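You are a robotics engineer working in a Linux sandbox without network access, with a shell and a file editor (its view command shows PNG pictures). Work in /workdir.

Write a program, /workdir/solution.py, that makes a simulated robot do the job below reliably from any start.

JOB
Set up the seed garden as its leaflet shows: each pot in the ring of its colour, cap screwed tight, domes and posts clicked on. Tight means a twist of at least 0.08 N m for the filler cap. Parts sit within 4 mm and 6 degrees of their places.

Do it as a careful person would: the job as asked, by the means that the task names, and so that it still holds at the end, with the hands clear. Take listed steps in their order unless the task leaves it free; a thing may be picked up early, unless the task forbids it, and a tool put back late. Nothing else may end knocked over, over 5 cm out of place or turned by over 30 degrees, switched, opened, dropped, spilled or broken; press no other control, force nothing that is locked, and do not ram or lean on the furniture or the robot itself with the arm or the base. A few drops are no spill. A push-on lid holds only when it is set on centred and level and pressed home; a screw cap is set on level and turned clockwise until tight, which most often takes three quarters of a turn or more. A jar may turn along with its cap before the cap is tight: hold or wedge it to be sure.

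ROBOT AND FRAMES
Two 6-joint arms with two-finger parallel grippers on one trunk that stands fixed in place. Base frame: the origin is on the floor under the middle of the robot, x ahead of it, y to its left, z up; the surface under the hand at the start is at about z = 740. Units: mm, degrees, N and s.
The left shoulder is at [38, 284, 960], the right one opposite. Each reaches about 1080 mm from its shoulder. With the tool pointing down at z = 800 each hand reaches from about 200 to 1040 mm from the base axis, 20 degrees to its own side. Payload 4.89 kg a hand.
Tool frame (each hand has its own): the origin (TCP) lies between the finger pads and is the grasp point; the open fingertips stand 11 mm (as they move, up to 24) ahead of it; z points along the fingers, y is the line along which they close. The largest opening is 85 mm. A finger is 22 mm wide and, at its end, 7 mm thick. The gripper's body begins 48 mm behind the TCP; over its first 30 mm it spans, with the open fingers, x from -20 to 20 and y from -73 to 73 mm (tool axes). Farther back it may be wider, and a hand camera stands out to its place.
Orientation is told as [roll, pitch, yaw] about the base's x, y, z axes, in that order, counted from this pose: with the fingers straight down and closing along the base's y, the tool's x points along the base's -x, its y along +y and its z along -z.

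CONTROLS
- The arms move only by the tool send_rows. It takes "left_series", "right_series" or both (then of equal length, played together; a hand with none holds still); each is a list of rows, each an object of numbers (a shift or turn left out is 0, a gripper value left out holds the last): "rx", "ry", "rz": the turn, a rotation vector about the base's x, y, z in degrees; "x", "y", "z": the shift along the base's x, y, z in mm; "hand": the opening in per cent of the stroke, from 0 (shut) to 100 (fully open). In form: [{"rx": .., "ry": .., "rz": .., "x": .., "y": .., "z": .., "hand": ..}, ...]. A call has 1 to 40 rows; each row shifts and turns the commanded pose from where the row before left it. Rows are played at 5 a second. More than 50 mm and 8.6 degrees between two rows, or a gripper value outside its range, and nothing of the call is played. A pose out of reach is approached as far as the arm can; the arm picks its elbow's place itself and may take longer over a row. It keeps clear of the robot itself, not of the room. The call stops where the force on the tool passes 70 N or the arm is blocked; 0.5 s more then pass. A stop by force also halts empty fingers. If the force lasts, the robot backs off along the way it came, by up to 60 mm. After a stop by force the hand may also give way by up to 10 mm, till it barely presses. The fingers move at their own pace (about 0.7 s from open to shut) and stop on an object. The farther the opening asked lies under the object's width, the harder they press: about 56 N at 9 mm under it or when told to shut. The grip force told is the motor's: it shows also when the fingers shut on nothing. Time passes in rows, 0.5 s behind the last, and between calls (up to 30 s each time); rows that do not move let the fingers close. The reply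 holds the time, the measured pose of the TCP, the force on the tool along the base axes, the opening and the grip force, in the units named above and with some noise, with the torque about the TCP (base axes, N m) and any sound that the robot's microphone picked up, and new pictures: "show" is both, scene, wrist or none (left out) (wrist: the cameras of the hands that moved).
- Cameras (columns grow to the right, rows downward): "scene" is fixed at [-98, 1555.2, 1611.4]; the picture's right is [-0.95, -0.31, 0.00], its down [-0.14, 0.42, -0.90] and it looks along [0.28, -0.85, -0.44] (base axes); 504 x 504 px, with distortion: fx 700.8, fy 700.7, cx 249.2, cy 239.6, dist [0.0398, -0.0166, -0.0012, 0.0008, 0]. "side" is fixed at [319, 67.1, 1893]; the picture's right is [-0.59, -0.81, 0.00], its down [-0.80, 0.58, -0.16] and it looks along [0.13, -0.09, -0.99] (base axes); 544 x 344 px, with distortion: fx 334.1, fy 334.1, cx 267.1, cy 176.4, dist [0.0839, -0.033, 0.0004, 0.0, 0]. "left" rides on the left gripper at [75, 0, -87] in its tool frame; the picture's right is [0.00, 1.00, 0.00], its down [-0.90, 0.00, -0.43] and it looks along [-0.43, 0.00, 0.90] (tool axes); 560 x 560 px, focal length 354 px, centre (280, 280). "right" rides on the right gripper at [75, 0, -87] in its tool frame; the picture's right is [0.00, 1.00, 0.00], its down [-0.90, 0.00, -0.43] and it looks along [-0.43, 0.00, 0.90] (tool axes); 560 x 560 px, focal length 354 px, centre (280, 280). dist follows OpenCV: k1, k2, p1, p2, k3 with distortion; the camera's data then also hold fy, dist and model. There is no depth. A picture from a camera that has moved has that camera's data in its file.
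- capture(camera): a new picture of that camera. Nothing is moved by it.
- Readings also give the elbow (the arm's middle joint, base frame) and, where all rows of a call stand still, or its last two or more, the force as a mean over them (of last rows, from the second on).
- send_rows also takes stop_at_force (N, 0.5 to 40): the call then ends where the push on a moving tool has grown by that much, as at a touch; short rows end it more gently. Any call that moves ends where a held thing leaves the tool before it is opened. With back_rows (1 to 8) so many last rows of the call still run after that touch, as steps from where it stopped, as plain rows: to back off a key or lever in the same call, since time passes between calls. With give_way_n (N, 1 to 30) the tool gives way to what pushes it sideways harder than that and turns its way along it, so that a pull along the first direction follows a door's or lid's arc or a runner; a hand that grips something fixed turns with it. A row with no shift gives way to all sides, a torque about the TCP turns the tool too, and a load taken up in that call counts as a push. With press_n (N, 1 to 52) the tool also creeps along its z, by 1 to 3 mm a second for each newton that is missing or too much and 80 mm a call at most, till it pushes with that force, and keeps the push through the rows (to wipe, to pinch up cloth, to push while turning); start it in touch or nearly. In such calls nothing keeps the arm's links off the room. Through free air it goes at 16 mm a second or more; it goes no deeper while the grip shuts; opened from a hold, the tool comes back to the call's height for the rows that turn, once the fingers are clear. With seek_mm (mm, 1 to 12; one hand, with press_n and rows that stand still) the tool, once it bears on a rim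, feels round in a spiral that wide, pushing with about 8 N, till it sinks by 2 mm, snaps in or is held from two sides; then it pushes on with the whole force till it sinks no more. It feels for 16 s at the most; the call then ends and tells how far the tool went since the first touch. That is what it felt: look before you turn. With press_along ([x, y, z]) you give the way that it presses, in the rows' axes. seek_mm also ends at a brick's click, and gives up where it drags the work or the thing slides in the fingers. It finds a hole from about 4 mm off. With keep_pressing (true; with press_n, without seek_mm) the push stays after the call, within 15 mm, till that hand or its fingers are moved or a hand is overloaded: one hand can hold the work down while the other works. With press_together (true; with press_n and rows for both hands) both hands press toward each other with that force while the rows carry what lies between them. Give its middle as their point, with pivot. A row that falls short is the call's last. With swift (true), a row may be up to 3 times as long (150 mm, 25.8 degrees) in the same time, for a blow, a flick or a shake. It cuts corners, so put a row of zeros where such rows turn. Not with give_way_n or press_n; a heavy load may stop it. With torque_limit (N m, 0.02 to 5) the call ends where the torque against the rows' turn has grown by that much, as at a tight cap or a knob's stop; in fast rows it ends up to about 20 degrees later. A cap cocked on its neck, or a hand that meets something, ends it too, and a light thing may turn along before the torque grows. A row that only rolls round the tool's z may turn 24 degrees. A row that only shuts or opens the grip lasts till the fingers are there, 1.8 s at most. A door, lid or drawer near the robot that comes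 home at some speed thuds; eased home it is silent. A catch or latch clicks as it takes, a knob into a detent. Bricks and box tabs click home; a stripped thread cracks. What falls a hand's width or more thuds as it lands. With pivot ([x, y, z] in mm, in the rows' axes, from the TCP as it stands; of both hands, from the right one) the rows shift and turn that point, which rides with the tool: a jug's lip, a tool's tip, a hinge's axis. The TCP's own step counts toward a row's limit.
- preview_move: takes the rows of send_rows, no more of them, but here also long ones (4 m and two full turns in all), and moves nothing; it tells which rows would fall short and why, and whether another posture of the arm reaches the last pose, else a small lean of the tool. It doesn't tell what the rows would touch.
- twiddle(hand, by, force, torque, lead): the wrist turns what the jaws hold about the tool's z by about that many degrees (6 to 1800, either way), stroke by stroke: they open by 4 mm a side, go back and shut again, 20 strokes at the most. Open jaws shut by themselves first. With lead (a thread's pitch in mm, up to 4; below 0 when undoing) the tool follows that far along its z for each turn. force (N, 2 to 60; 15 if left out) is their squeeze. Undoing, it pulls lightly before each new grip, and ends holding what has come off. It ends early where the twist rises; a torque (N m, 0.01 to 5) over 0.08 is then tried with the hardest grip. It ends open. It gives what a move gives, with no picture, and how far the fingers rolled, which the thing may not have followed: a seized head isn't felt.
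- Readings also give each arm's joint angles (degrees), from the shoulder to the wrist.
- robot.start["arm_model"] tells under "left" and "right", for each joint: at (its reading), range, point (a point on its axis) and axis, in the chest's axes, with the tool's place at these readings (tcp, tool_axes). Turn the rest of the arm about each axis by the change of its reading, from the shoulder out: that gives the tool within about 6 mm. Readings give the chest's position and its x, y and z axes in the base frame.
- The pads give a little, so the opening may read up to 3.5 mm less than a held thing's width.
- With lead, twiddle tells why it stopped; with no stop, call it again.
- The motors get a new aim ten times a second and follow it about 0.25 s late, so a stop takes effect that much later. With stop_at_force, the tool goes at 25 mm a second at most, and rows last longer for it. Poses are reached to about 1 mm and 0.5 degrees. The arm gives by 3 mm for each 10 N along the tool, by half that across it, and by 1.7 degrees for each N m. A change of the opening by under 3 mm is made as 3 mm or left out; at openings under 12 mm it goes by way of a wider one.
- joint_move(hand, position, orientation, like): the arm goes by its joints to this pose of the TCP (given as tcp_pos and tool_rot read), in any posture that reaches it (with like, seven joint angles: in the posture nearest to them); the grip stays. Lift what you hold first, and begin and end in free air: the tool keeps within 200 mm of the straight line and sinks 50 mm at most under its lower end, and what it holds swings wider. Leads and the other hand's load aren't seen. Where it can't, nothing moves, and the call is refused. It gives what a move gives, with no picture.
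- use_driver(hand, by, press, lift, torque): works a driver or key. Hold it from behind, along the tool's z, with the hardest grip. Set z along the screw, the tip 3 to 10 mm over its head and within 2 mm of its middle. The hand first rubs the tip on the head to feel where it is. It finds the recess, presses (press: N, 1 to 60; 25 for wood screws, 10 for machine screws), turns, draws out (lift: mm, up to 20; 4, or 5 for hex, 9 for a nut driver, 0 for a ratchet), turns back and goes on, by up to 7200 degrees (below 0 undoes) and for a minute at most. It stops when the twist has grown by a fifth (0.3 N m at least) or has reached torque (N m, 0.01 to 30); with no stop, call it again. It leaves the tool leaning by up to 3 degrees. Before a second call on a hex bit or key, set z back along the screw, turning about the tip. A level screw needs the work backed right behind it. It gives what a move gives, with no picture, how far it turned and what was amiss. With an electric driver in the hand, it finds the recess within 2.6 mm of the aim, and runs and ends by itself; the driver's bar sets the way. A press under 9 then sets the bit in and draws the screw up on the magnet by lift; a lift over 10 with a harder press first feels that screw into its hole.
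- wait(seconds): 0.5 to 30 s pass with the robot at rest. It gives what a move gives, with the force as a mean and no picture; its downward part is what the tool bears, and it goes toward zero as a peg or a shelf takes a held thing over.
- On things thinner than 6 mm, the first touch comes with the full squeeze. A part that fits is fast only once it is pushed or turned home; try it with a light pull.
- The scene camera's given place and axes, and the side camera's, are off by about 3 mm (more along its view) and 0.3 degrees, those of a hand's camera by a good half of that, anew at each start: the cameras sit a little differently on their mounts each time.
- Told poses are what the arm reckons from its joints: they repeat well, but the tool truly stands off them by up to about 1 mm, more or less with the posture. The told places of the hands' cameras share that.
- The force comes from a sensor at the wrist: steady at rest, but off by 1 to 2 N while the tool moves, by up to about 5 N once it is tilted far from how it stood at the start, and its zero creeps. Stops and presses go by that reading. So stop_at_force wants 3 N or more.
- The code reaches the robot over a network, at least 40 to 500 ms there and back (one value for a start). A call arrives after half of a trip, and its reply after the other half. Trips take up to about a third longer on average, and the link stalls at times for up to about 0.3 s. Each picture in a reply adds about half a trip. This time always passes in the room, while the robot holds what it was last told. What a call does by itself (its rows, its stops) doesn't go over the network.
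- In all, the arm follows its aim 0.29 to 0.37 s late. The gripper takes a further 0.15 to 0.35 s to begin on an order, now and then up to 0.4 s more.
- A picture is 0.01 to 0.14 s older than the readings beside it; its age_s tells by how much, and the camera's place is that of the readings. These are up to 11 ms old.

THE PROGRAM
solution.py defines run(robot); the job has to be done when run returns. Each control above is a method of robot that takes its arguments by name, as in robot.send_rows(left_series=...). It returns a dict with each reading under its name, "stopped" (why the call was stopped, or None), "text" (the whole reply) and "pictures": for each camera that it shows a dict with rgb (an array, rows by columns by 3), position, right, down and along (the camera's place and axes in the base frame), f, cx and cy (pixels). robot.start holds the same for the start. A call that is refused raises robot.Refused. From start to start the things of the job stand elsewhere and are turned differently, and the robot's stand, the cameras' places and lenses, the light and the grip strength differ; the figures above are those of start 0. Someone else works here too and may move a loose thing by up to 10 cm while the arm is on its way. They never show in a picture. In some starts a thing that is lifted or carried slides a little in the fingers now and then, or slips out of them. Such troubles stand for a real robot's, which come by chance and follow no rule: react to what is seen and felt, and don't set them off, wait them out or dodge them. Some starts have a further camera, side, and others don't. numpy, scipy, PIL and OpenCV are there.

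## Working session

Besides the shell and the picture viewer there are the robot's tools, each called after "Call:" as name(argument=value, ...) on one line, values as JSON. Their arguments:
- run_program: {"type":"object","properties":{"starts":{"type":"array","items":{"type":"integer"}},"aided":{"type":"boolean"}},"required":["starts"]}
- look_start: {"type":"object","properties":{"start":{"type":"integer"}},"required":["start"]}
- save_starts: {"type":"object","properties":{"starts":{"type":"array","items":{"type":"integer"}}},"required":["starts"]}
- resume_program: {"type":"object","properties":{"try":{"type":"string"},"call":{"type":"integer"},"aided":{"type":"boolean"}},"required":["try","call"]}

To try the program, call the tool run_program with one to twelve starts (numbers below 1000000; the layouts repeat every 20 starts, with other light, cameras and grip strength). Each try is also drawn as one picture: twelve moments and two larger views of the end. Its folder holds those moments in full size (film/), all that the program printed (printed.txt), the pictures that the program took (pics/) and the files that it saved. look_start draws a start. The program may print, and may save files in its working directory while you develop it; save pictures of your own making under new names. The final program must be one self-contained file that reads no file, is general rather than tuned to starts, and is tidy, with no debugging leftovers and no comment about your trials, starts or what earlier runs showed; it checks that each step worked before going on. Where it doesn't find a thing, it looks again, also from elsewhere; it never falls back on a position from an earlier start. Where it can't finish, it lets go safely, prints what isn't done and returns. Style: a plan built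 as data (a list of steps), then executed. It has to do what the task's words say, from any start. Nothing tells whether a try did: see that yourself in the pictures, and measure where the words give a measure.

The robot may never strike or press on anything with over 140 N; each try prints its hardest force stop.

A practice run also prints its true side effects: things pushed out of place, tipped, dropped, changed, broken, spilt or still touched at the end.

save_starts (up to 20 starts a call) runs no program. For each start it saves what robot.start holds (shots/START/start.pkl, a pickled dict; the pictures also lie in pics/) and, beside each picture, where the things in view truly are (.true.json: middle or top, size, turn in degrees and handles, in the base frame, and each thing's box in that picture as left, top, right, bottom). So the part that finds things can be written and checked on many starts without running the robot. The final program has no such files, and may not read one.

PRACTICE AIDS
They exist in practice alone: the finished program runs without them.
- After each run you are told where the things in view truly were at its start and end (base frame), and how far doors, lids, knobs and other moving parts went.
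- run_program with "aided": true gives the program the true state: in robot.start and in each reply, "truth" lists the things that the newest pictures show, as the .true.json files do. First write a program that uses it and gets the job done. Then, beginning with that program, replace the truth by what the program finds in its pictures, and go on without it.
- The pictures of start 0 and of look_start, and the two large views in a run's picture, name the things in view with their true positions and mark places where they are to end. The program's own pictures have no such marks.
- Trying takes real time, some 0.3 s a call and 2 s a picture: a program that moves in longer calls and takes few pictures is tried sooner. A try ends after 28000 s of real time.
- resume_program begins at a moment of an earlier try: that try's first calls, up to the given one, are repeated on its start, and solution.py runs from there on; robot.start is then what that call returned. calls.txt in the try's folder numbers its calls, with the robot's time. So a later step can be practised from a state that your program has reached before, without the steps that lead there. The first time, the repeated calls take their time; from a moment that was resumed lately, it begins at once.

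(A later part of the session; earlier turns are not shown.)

View /workdir/v/scenes.png

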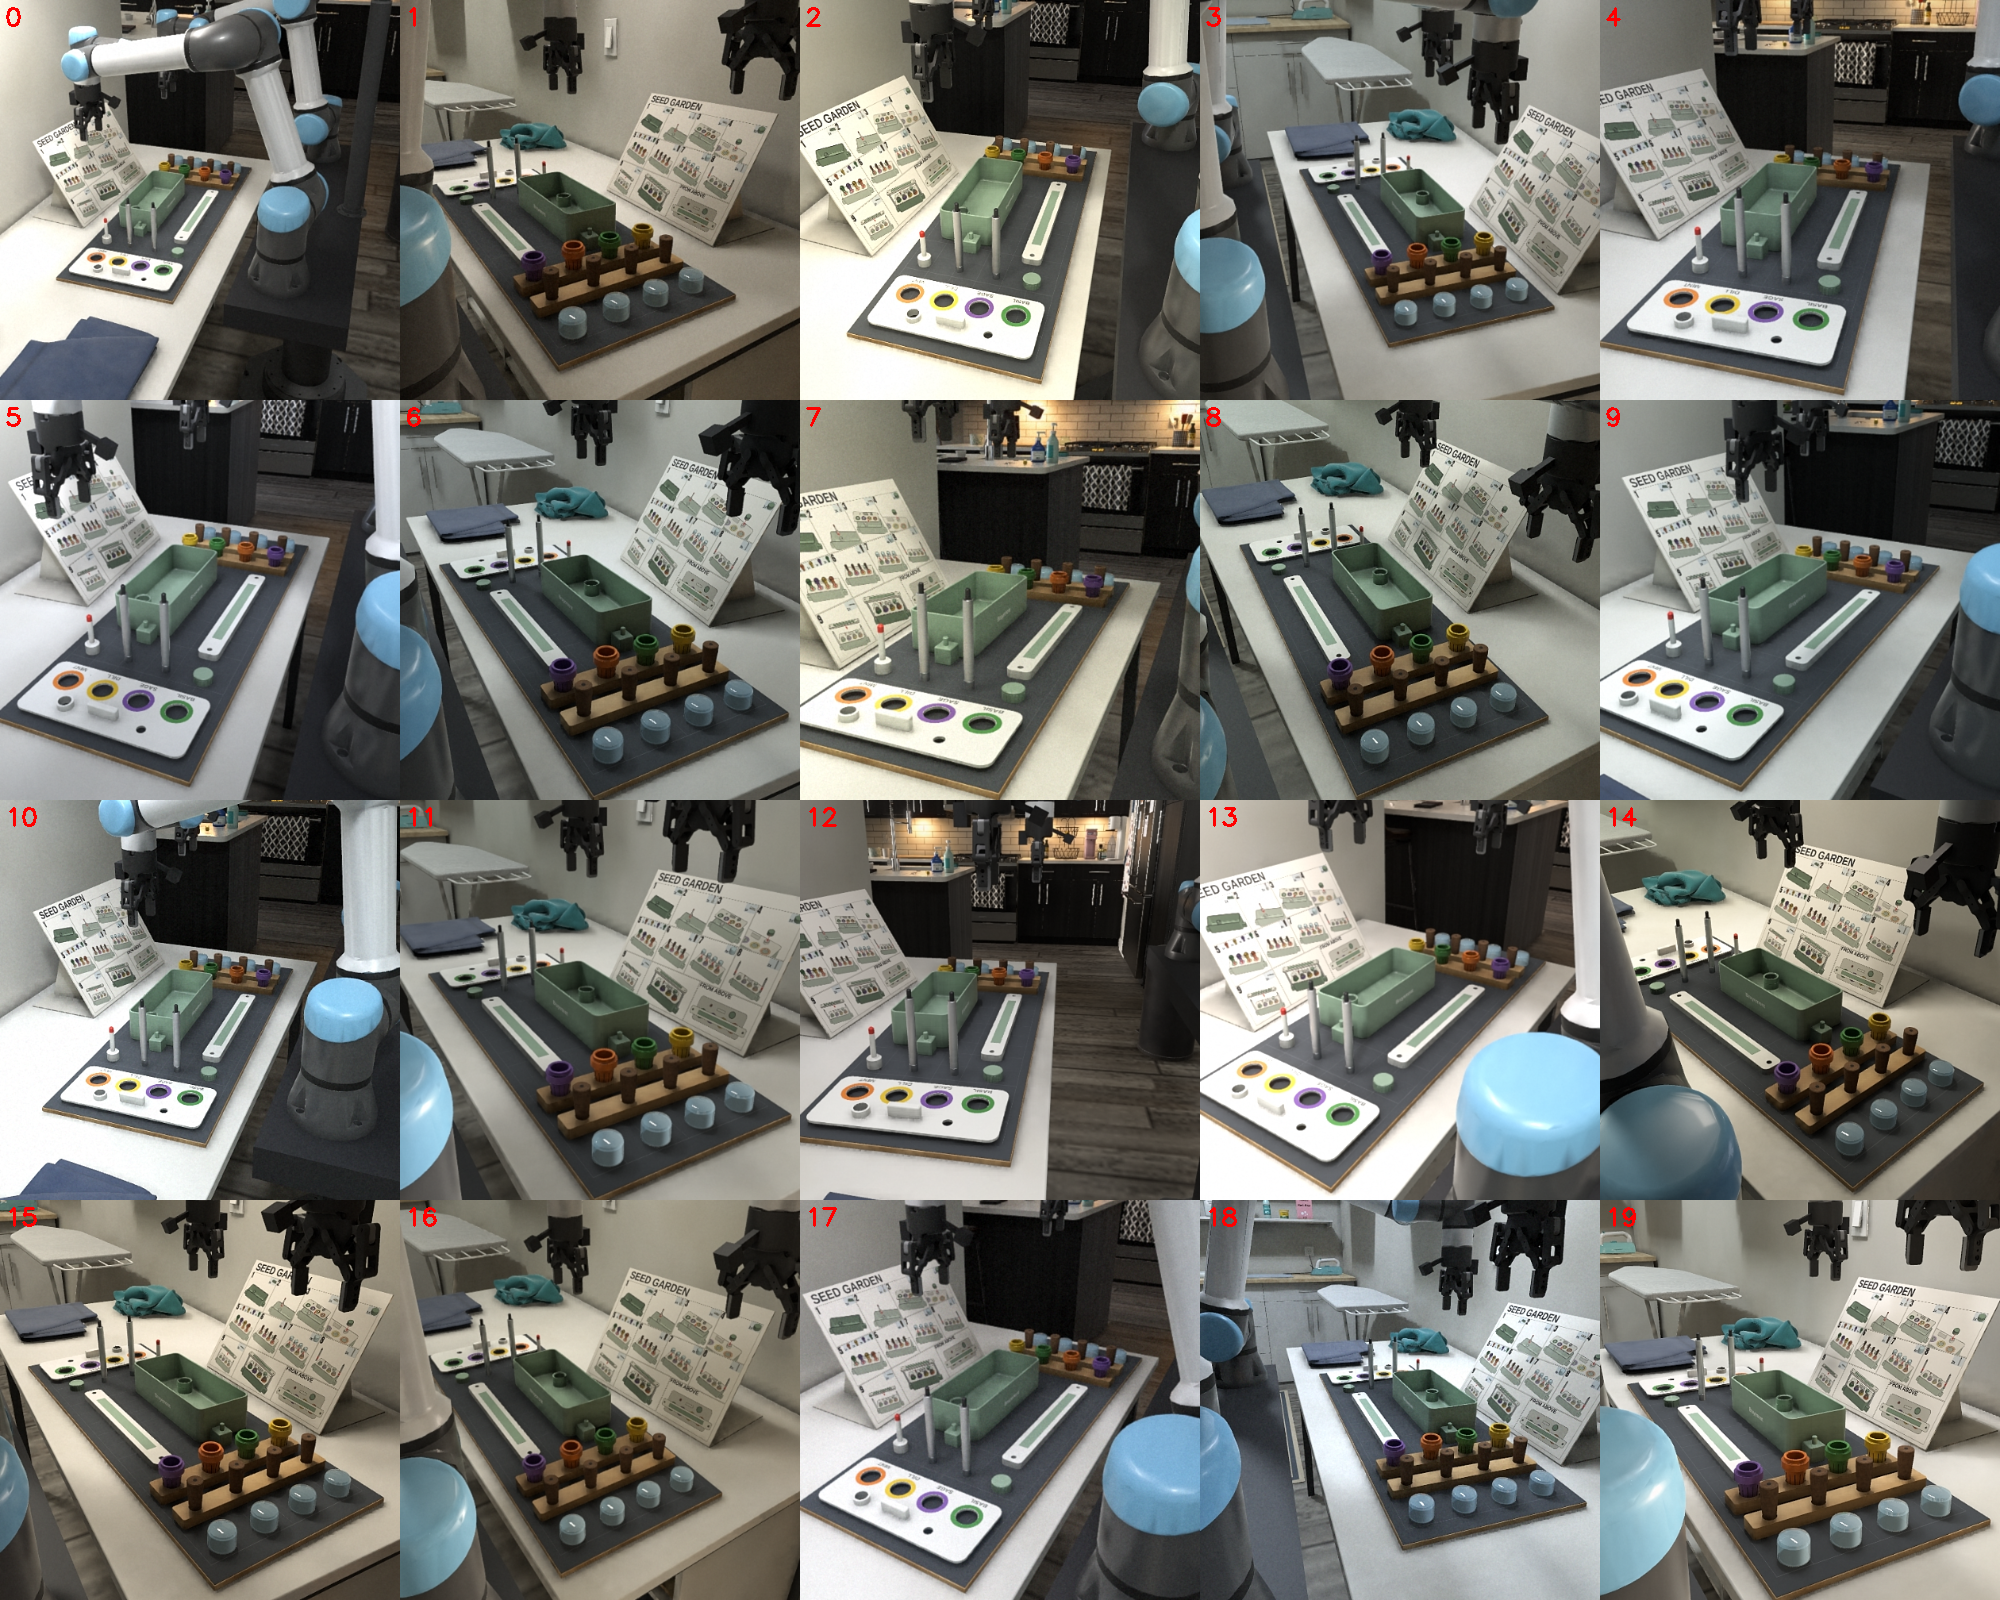

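```bash
cd /workdir; cat > solution.py <<'E'
import numpy as np, cv2, pickle
from scipy.spatial.transform import Rotation as Rot
R0=np.diag([-1.,1,-1])
def Rm(r,p,y): return Rot.from_euler('xyz',[r,p,y],degrees=True).as_matrix()
class B:
    def __init__(s,robot): s.r=robot; s.st=robot.start; s.n=0
    def go(s,h,pos,rpy,hand=None):
        p=np.array(s.st[h+'_tcp_pos']); R=Rm(*s.st[h+'_tool_rot'])
        d=np.array(pos)-p; w=Rot.from_matrix(Rm(*rpy)@R.T).as_rotvec(degrees=True)
        n=int(max(np.linalg.norm(d)/45,np.linalg.norm(w)/8))+1
        row=dict(zip(['x','y','z','rx','ry','rz'],map(float,list(d/n)+list(w/n))))
        if hand is not None: row['hand']=hand
        s.st=s.r.send_rows(**{h+'_series':[row]*n})
        print(h,pos,rpy,s.st[h+'_tcp_pos'],s.st[h+'_tool_rot'],s.st['stopped'],s.st[h+'_joint angles'])
    def pic(s,h,name):
        r=s.r.capture(camera=h); p=r['pictures'][h]
        pickle.dump(p,open(f'{name}.pkl','wb'))
def run(robot):
    b=B(robot)
    b.go('left',[520,180,1080],[0,0,0])
    b.go('left',[560,180,1000],[0,-35,0]); b.pic('left','l1')
    b.go('left',[640,190,960],[0,-35,0]); b.pic('left','l2')
    b.go('left',[640,60,960],[0,-35,0]); b.pic('left','l3')
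    b.go('left',[640,-40,960],[0,-35,0]); b.pic('left','l4')
    b.go('left',[620,-40,900],[0,-35,0]); b.pic('left','l5')
    b.go('left',[620,90,900],[0,-35,0]); b.pic('left','l6')
    b.go('left',[620,190,900],[0,-35,0]); b.pic('left','l7')
    b.go('left',[500,190,1050],[0,0,0])
    b.go('left',[480,90,1000],[0,0,0]); b.pic('left','tank')
    b.go('left',[430,330,1020],[0,0,0]); b.pic('left','posts')
    b.go('left',[430,440,960],[0,0,0]); b.pic('left','deck')
    b.go('right',[430,-220,1000],[0,0,0]); b.pic('right','pots')
    b.go('right',[430,-220,880],[0,0,0]); b.pic('right','pots2')
    print(b.st['text'])
E
```

```text
(no output)
```

Call:
run_program(starts=[0], aided=true)

```text
start 0: the program ran to its end; ended at 27 s after 26 calls; force stops 0; side effects: none; picture: runs/002_start0/film.png
truly, at the start (base frame, mm): garden tank middle [525.0, 91.0, 787.0], turned -90.0 degrees; level float middle [581.0, 319.0, 790.0], turned -90.0 degrees; grow deck middle [466.0, 436.0, 765.0], turned 0.0 degrees; green net pot middle [501.0, -144.0, 780.0], turned -90.0 degrees; seed sponge middle [349.0, -213.0, 783.0], turned -90.0 degrees; purple net pot middle [349.0, -143.0, 780.0], turned -90.0 degrees; seed sponge middle [425.0, -213.0, 783.0], turned -90.0 degrees; yellow net pot middle [577.0, -144.0, 780.0], turned -90.0 degrees; seed sponge middle [501.0, -214.0, 783.0], turned -90.0 degrees; orange net pot middle [425.0, -143.0, 780.0], turned -90.0 degrees; seed sponge middle [577.0, -214.0, 783.0], turned -90.0 degrees; lamp bar middle [375.0, 92.0, 757.0], turned -90.0 degrees; filler cap middle [361.0, 320.0, 758.0], turned -90.0 degrees; sprouting dome middle [349.0, -283.0, 765.0], turned -90.0 degrees; sprouting dome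 middle [425.0, -283.0, 765.0], turned -90.0 degrees; sprouting dome middle [501.0, -284.0, 765.0], turned -90.0 degrees
truly, at the end (base frame, mm): garden tank middle [525.0, 91.0, 787.0], turned -90.0 degrees; level float middle [581.0, 319.0, 790.0], turned -90.0 degrees; grow deck middle [466.0, 436.0, 765.0], turned 0.0 degrees; green net pot middle [501.0, -144.0, 780.0], turned -90.0 degrees; seed sponge middle [349.0, -213.0, 783.0], turned -90.0 degrees; purple net pot middle [349.0, -143.0, 780.0], turned -90.0 degrees; seed sponge middle [425.0, -213.0, 783.0], turned -90.0 degrees; yellow net pot middle [577.0, -144.0, 780.0], turned -90.0 degrees; seed sponge middle [501.0, -214.0, 783.0], turned -90.0 degrees; orange net pot middle [425.0, -143.0, 780.0], turned -90.0 degrees; seed sponge middle [577.0, -214.0, 783.0], turned -90.0 degrees; lamp bar middle [375.0, 92.0, 757.0], turned -90.0 degrees; filler cap middle [361.0, 320.0, 758.0], turned -90.0 degrees; sprouting dome middle [349.0, -283.0, 765.0], turned -90.0 degrees; sprouting dome middle [425.0, -283.0, 765.0], turned -90.0 degrees; sprouting dome middle [501.0, -284.0, 765.0], turned -90.0 degrees
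left [520, 180, 1080] [0, 0, 0] [519.8, 180.1, 1079.0] [0.0, -0.2, 0.0] None [12.6, 1.8, 0.0, 97.6, 99.6, 90.0, 12.6]
left [560, 180, 1000] [0, -35, 0] [559.9, 179.5, 1001.1] [0.1, -34.7, 0.0] None [15.7, 2.7, 0.0, 125.0, 161.4, 98.9, 13.0]
left [640, 190, 960] [0, -35, 0] [639.7, 190.2, 959.5] [-0.1, -35.1, 0.1] None [11.8, 15.2, 0.0, 118.2, 167.9, 96.7, 9.8]
left [640, 60, 960] [0, -35, 0] [640.8, 61.5, 960.1] [-0.2, -35.2, 0.1] None [25.4, 22.7, 0.0, 106.5, 161.7, 104.2, 21.3]
left [640, -40, 960] [0, -35, 0] [639.0, -40.7, 960.5] [0.1, -35.0, 0.1] None [34.2, 29.9, 0.0, 94.1, 154.1, 109.0, 29.2]
left [620, -40, 900] [0, -35, 0] [620.6, -40.3, 900.1] [0.0, -35.0, 0.1] None [35.1, 33.5, 0.0, 99.2, 162.5, 109.3, 30.0]
left [620, 90, 900] [0, -35, 0] [620.1, 90.3, 900.4] [-0.1, -34.7, -0.2] None [23.4, 25.1, 0.0, 114.6, 172.3, 102.9, 19.4]
left [620, 190, 900] [0, -35, 0] [619.5, 189.6, 899.5] [0.1, -35.2, -0.3] None [12.5, 20.4, 0.0, 123.8, 178.7, 97.2, 10.1]
left [500, 190, 1050] [0, 0, 0] [500.3, 189.9, 1050.1] [-0.1, -0.2, 0.4] None [11.9, -0.5, 0.0, 104.2, 104.0, 90.0, 12.3]
left [480, 90, 1000] [0, 0, 0] [480.1, 89.8, 999.9] [0.6, 0.2, -0.1] None [23.9, 7.2, 0.0, 103.6, 110.4, 90.5, 23.7]
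left [430, 330, 1020] [0, 0, 0] [429.8, 330.3, 1020.7] [-0.7, -0.3, -0.2] None [-7.5, -16.9, 0.0, 122.4, 105.6, 89.3, -7.7]
left [430, 440, 960] [0, 0, 0] [429.8, 439.7, 960.3] [0.0, 0.3, -0.2] None [-24.2, -14.6, 0.0, 130.0, 115.1, 90.1, -24.4]
right [430, -220, 1000] [0, 0, 0] [429.3, -219.9, 999.7] [0.0, 0.0, 0.1] None [9.8, -9.3, 0.0, 119.9, 110.5, 90.0, 9.7]
right [430, -220, 880] [0, 0, 0] [430.4, -219.9, 879.8] [0.1, 0.2, 0.1] None [9.8, 1.2, 0.0, 130.9, 131.9, 89.9, 9.6]
time_s: 26.4
left_tcp_pos: [429.7, 440.2, 959.9]
left_tool_rot: [0.2, 0.3, -0.2]
left_force: [-0.1, 0.6, -0.2]
left_wrist_torque: [-0.07, -0.01, 0.01]
left_grip_width: 85.3
left_grasp_force: 0.2
left_joint angles: [-24.1, -14.6, 0.0, 130.2, 115.4, 90.3, -24.3]
left_elbow: [-34.9, 369.9, 1371.0]
right_tcp_pos: [430.4, -219.9, 879.8]
right_tool_rot: [0.1, 0.2, 0.1]
right_force: [-0.4, -0.1, 0.2]
right_wrist_torque: [0.01, -0.04, 0.01]
right_grip_width: 85.3
right_grasp_force: 0.0
right_joint angles: [9.8, 1.2, 0.0, 130.9, 131.9, 89.9, 9.6]
right_elbow: [68.0, -411.9, 1384.9]
right joints allow a turn about the tool's z of: [160.0, -180.0]
chest position: [-0.2, 0.0, 960.1]
chest axes: [[1.0, 0.0, 0.0001], [0.0, 1.0, 0.0], [-0.0001, 0.0, 1.0]]
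```

```bash
cd /workdir; ls runs/002_start0 runs/002_start0/*/ | head -80; cat runs/002_start0/calls.txt | head; cat > up.py <<'E'
import pickle,sys,cv2,numpy as np
def load(f): return pickle.load(open(f,'rb'))
if __name__=='__main__':
    out=sys.argv[1]; sc=float(sys.argv[2]); ims=[]
    for f in sys.argv[3:]:
        im=load(f)['rgb'][::-1,::-1,::-1] if f.endswith('pkl') else cv2.imread(f)
        ims.append(cv2.resize(np.ascontiguousarray(im),None,fx=sc,fy=sc,interpolation=cv2.INTER_CUBIC))
    cv2.imwrite(out,np.hstack(ims))
E
d=runs/002_start0; python3 up.py v/a.png 2.5 $d/l1.pkl;python3 up.py v/b.png 1.8 $d/l2.pkl $d/l4.pkl
```

```text
runs/002_start0:
calls.txt
deck.pkl
film
film.png
l1.pkl
l2.pkl
l3.pkl
l4.pkl
l5.pkl
l6.pkl
l7.pkl
pics
posts.pkl
pots.pkl
pots2.pkl
printed.txt
solution.py
tank.pkl

runs/002_start0/film/:
00_0s.png
01_0s.png
02_5s.png
03_5s.png
04_11s.png
05_11s.png
06_17s.png
07_17s.png
08_22s.png
09_22s.png
10_27s.png
11_27s.png

runs/002_start0/pics/:
000_left.json
000_left.png
000_right.json
000_right.png
000_scene.json
000_scene.png
000_side.json
000_side.png
003_left.json
003_left.png
005_left.json
005_left.png
008_left.json
008_left.png
010_left.json
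010_left.png
013_left.json
013_left.png
015_left.json
015_left.png
017_left.json
017_left.png
021_left.json
021_left.png
023_left.json
023_left.png
026_left.json
026_left.png
028_right.json
028_right.png
030_right.json
030_right.png
1 1.5 s send_rows
2 3.3 s send_rows
3 3.5 s capture
4 5.0 s send_rows
5 5.2 s capture
6 7.5 s send_rows
7 7.6 s capture
8 9.1 s send_rows
9 9.3 s capture
10 11.4 s send_rows
```

View /workdir/v/b.png

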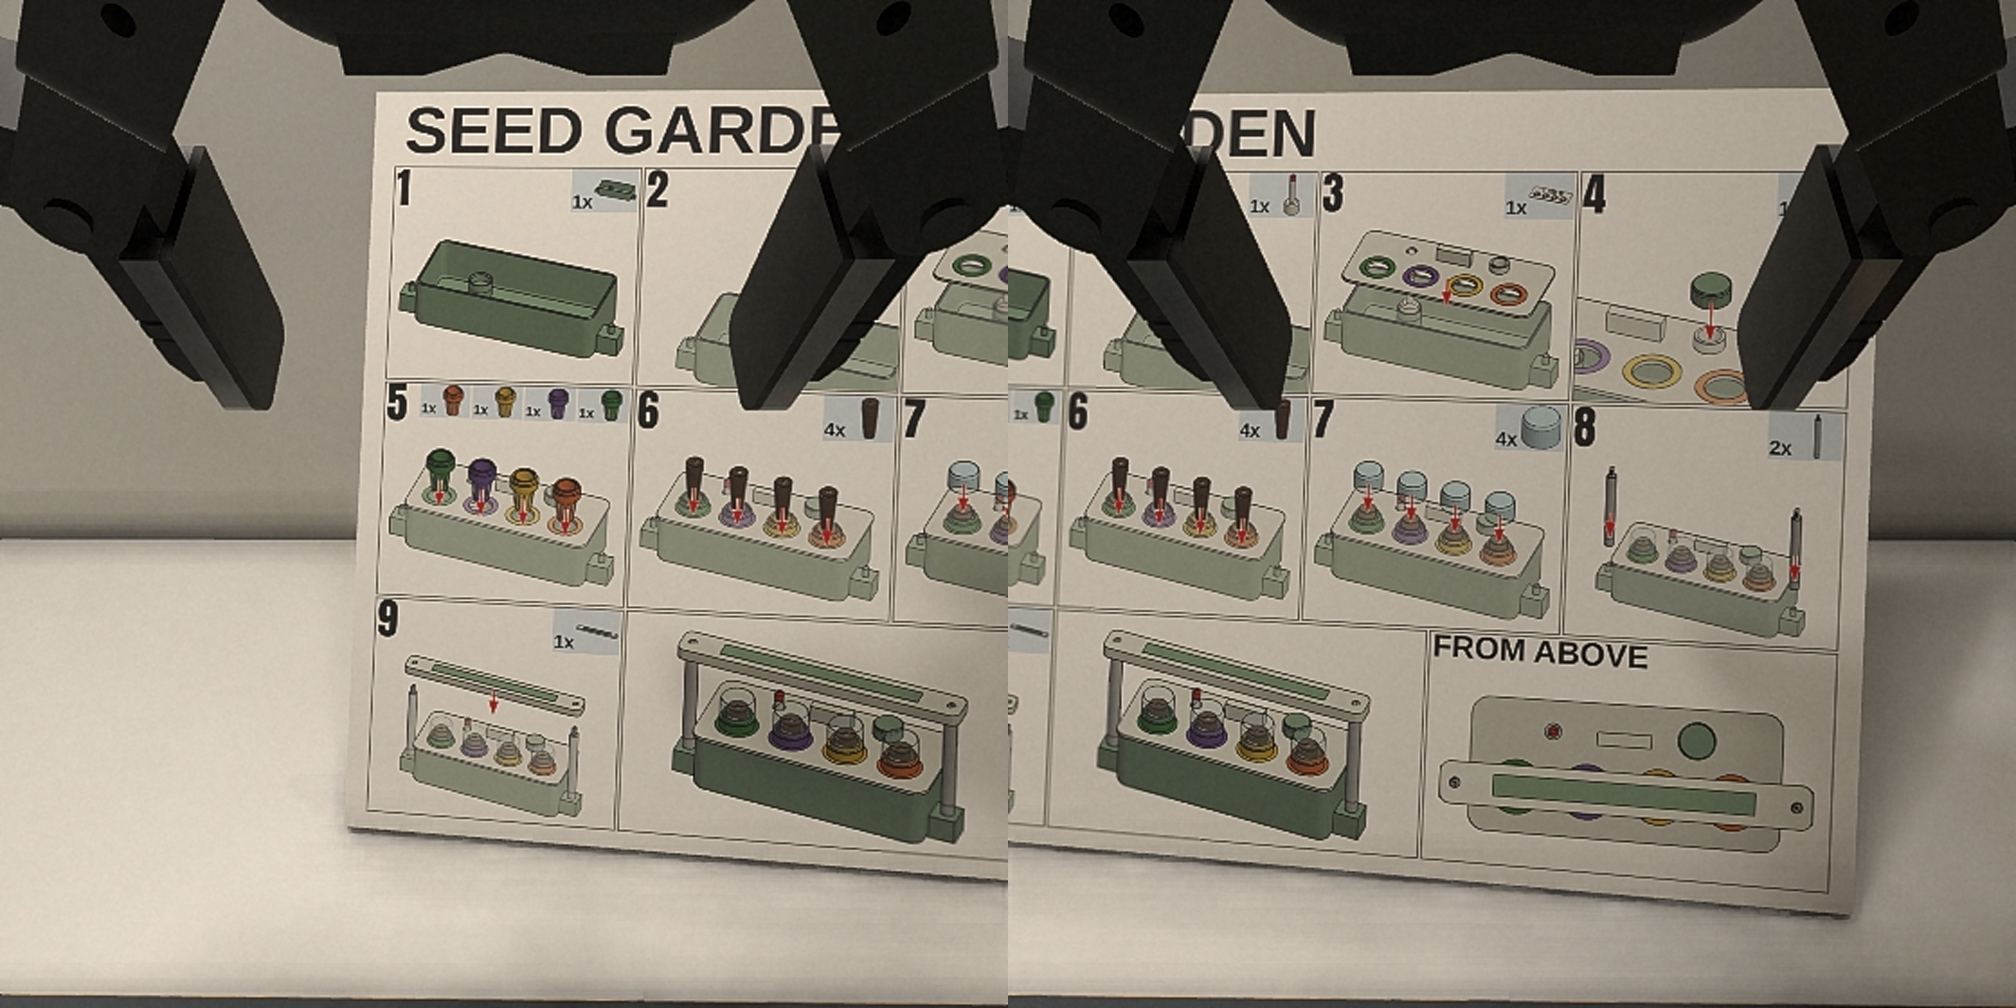

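```bash
cd /workdir; d=runs/002_start0; python3 up.py v/a.png 1.8 $d/tank.pkl $d/posts.pkl;python3 up.py v/b.png 1.8 $d/deck.pkl $d/pots2.pkl; python3 up.py v/c.png 1.8 $d/l3.pkl $d/l6.pkl
```

```text
(no output)
```

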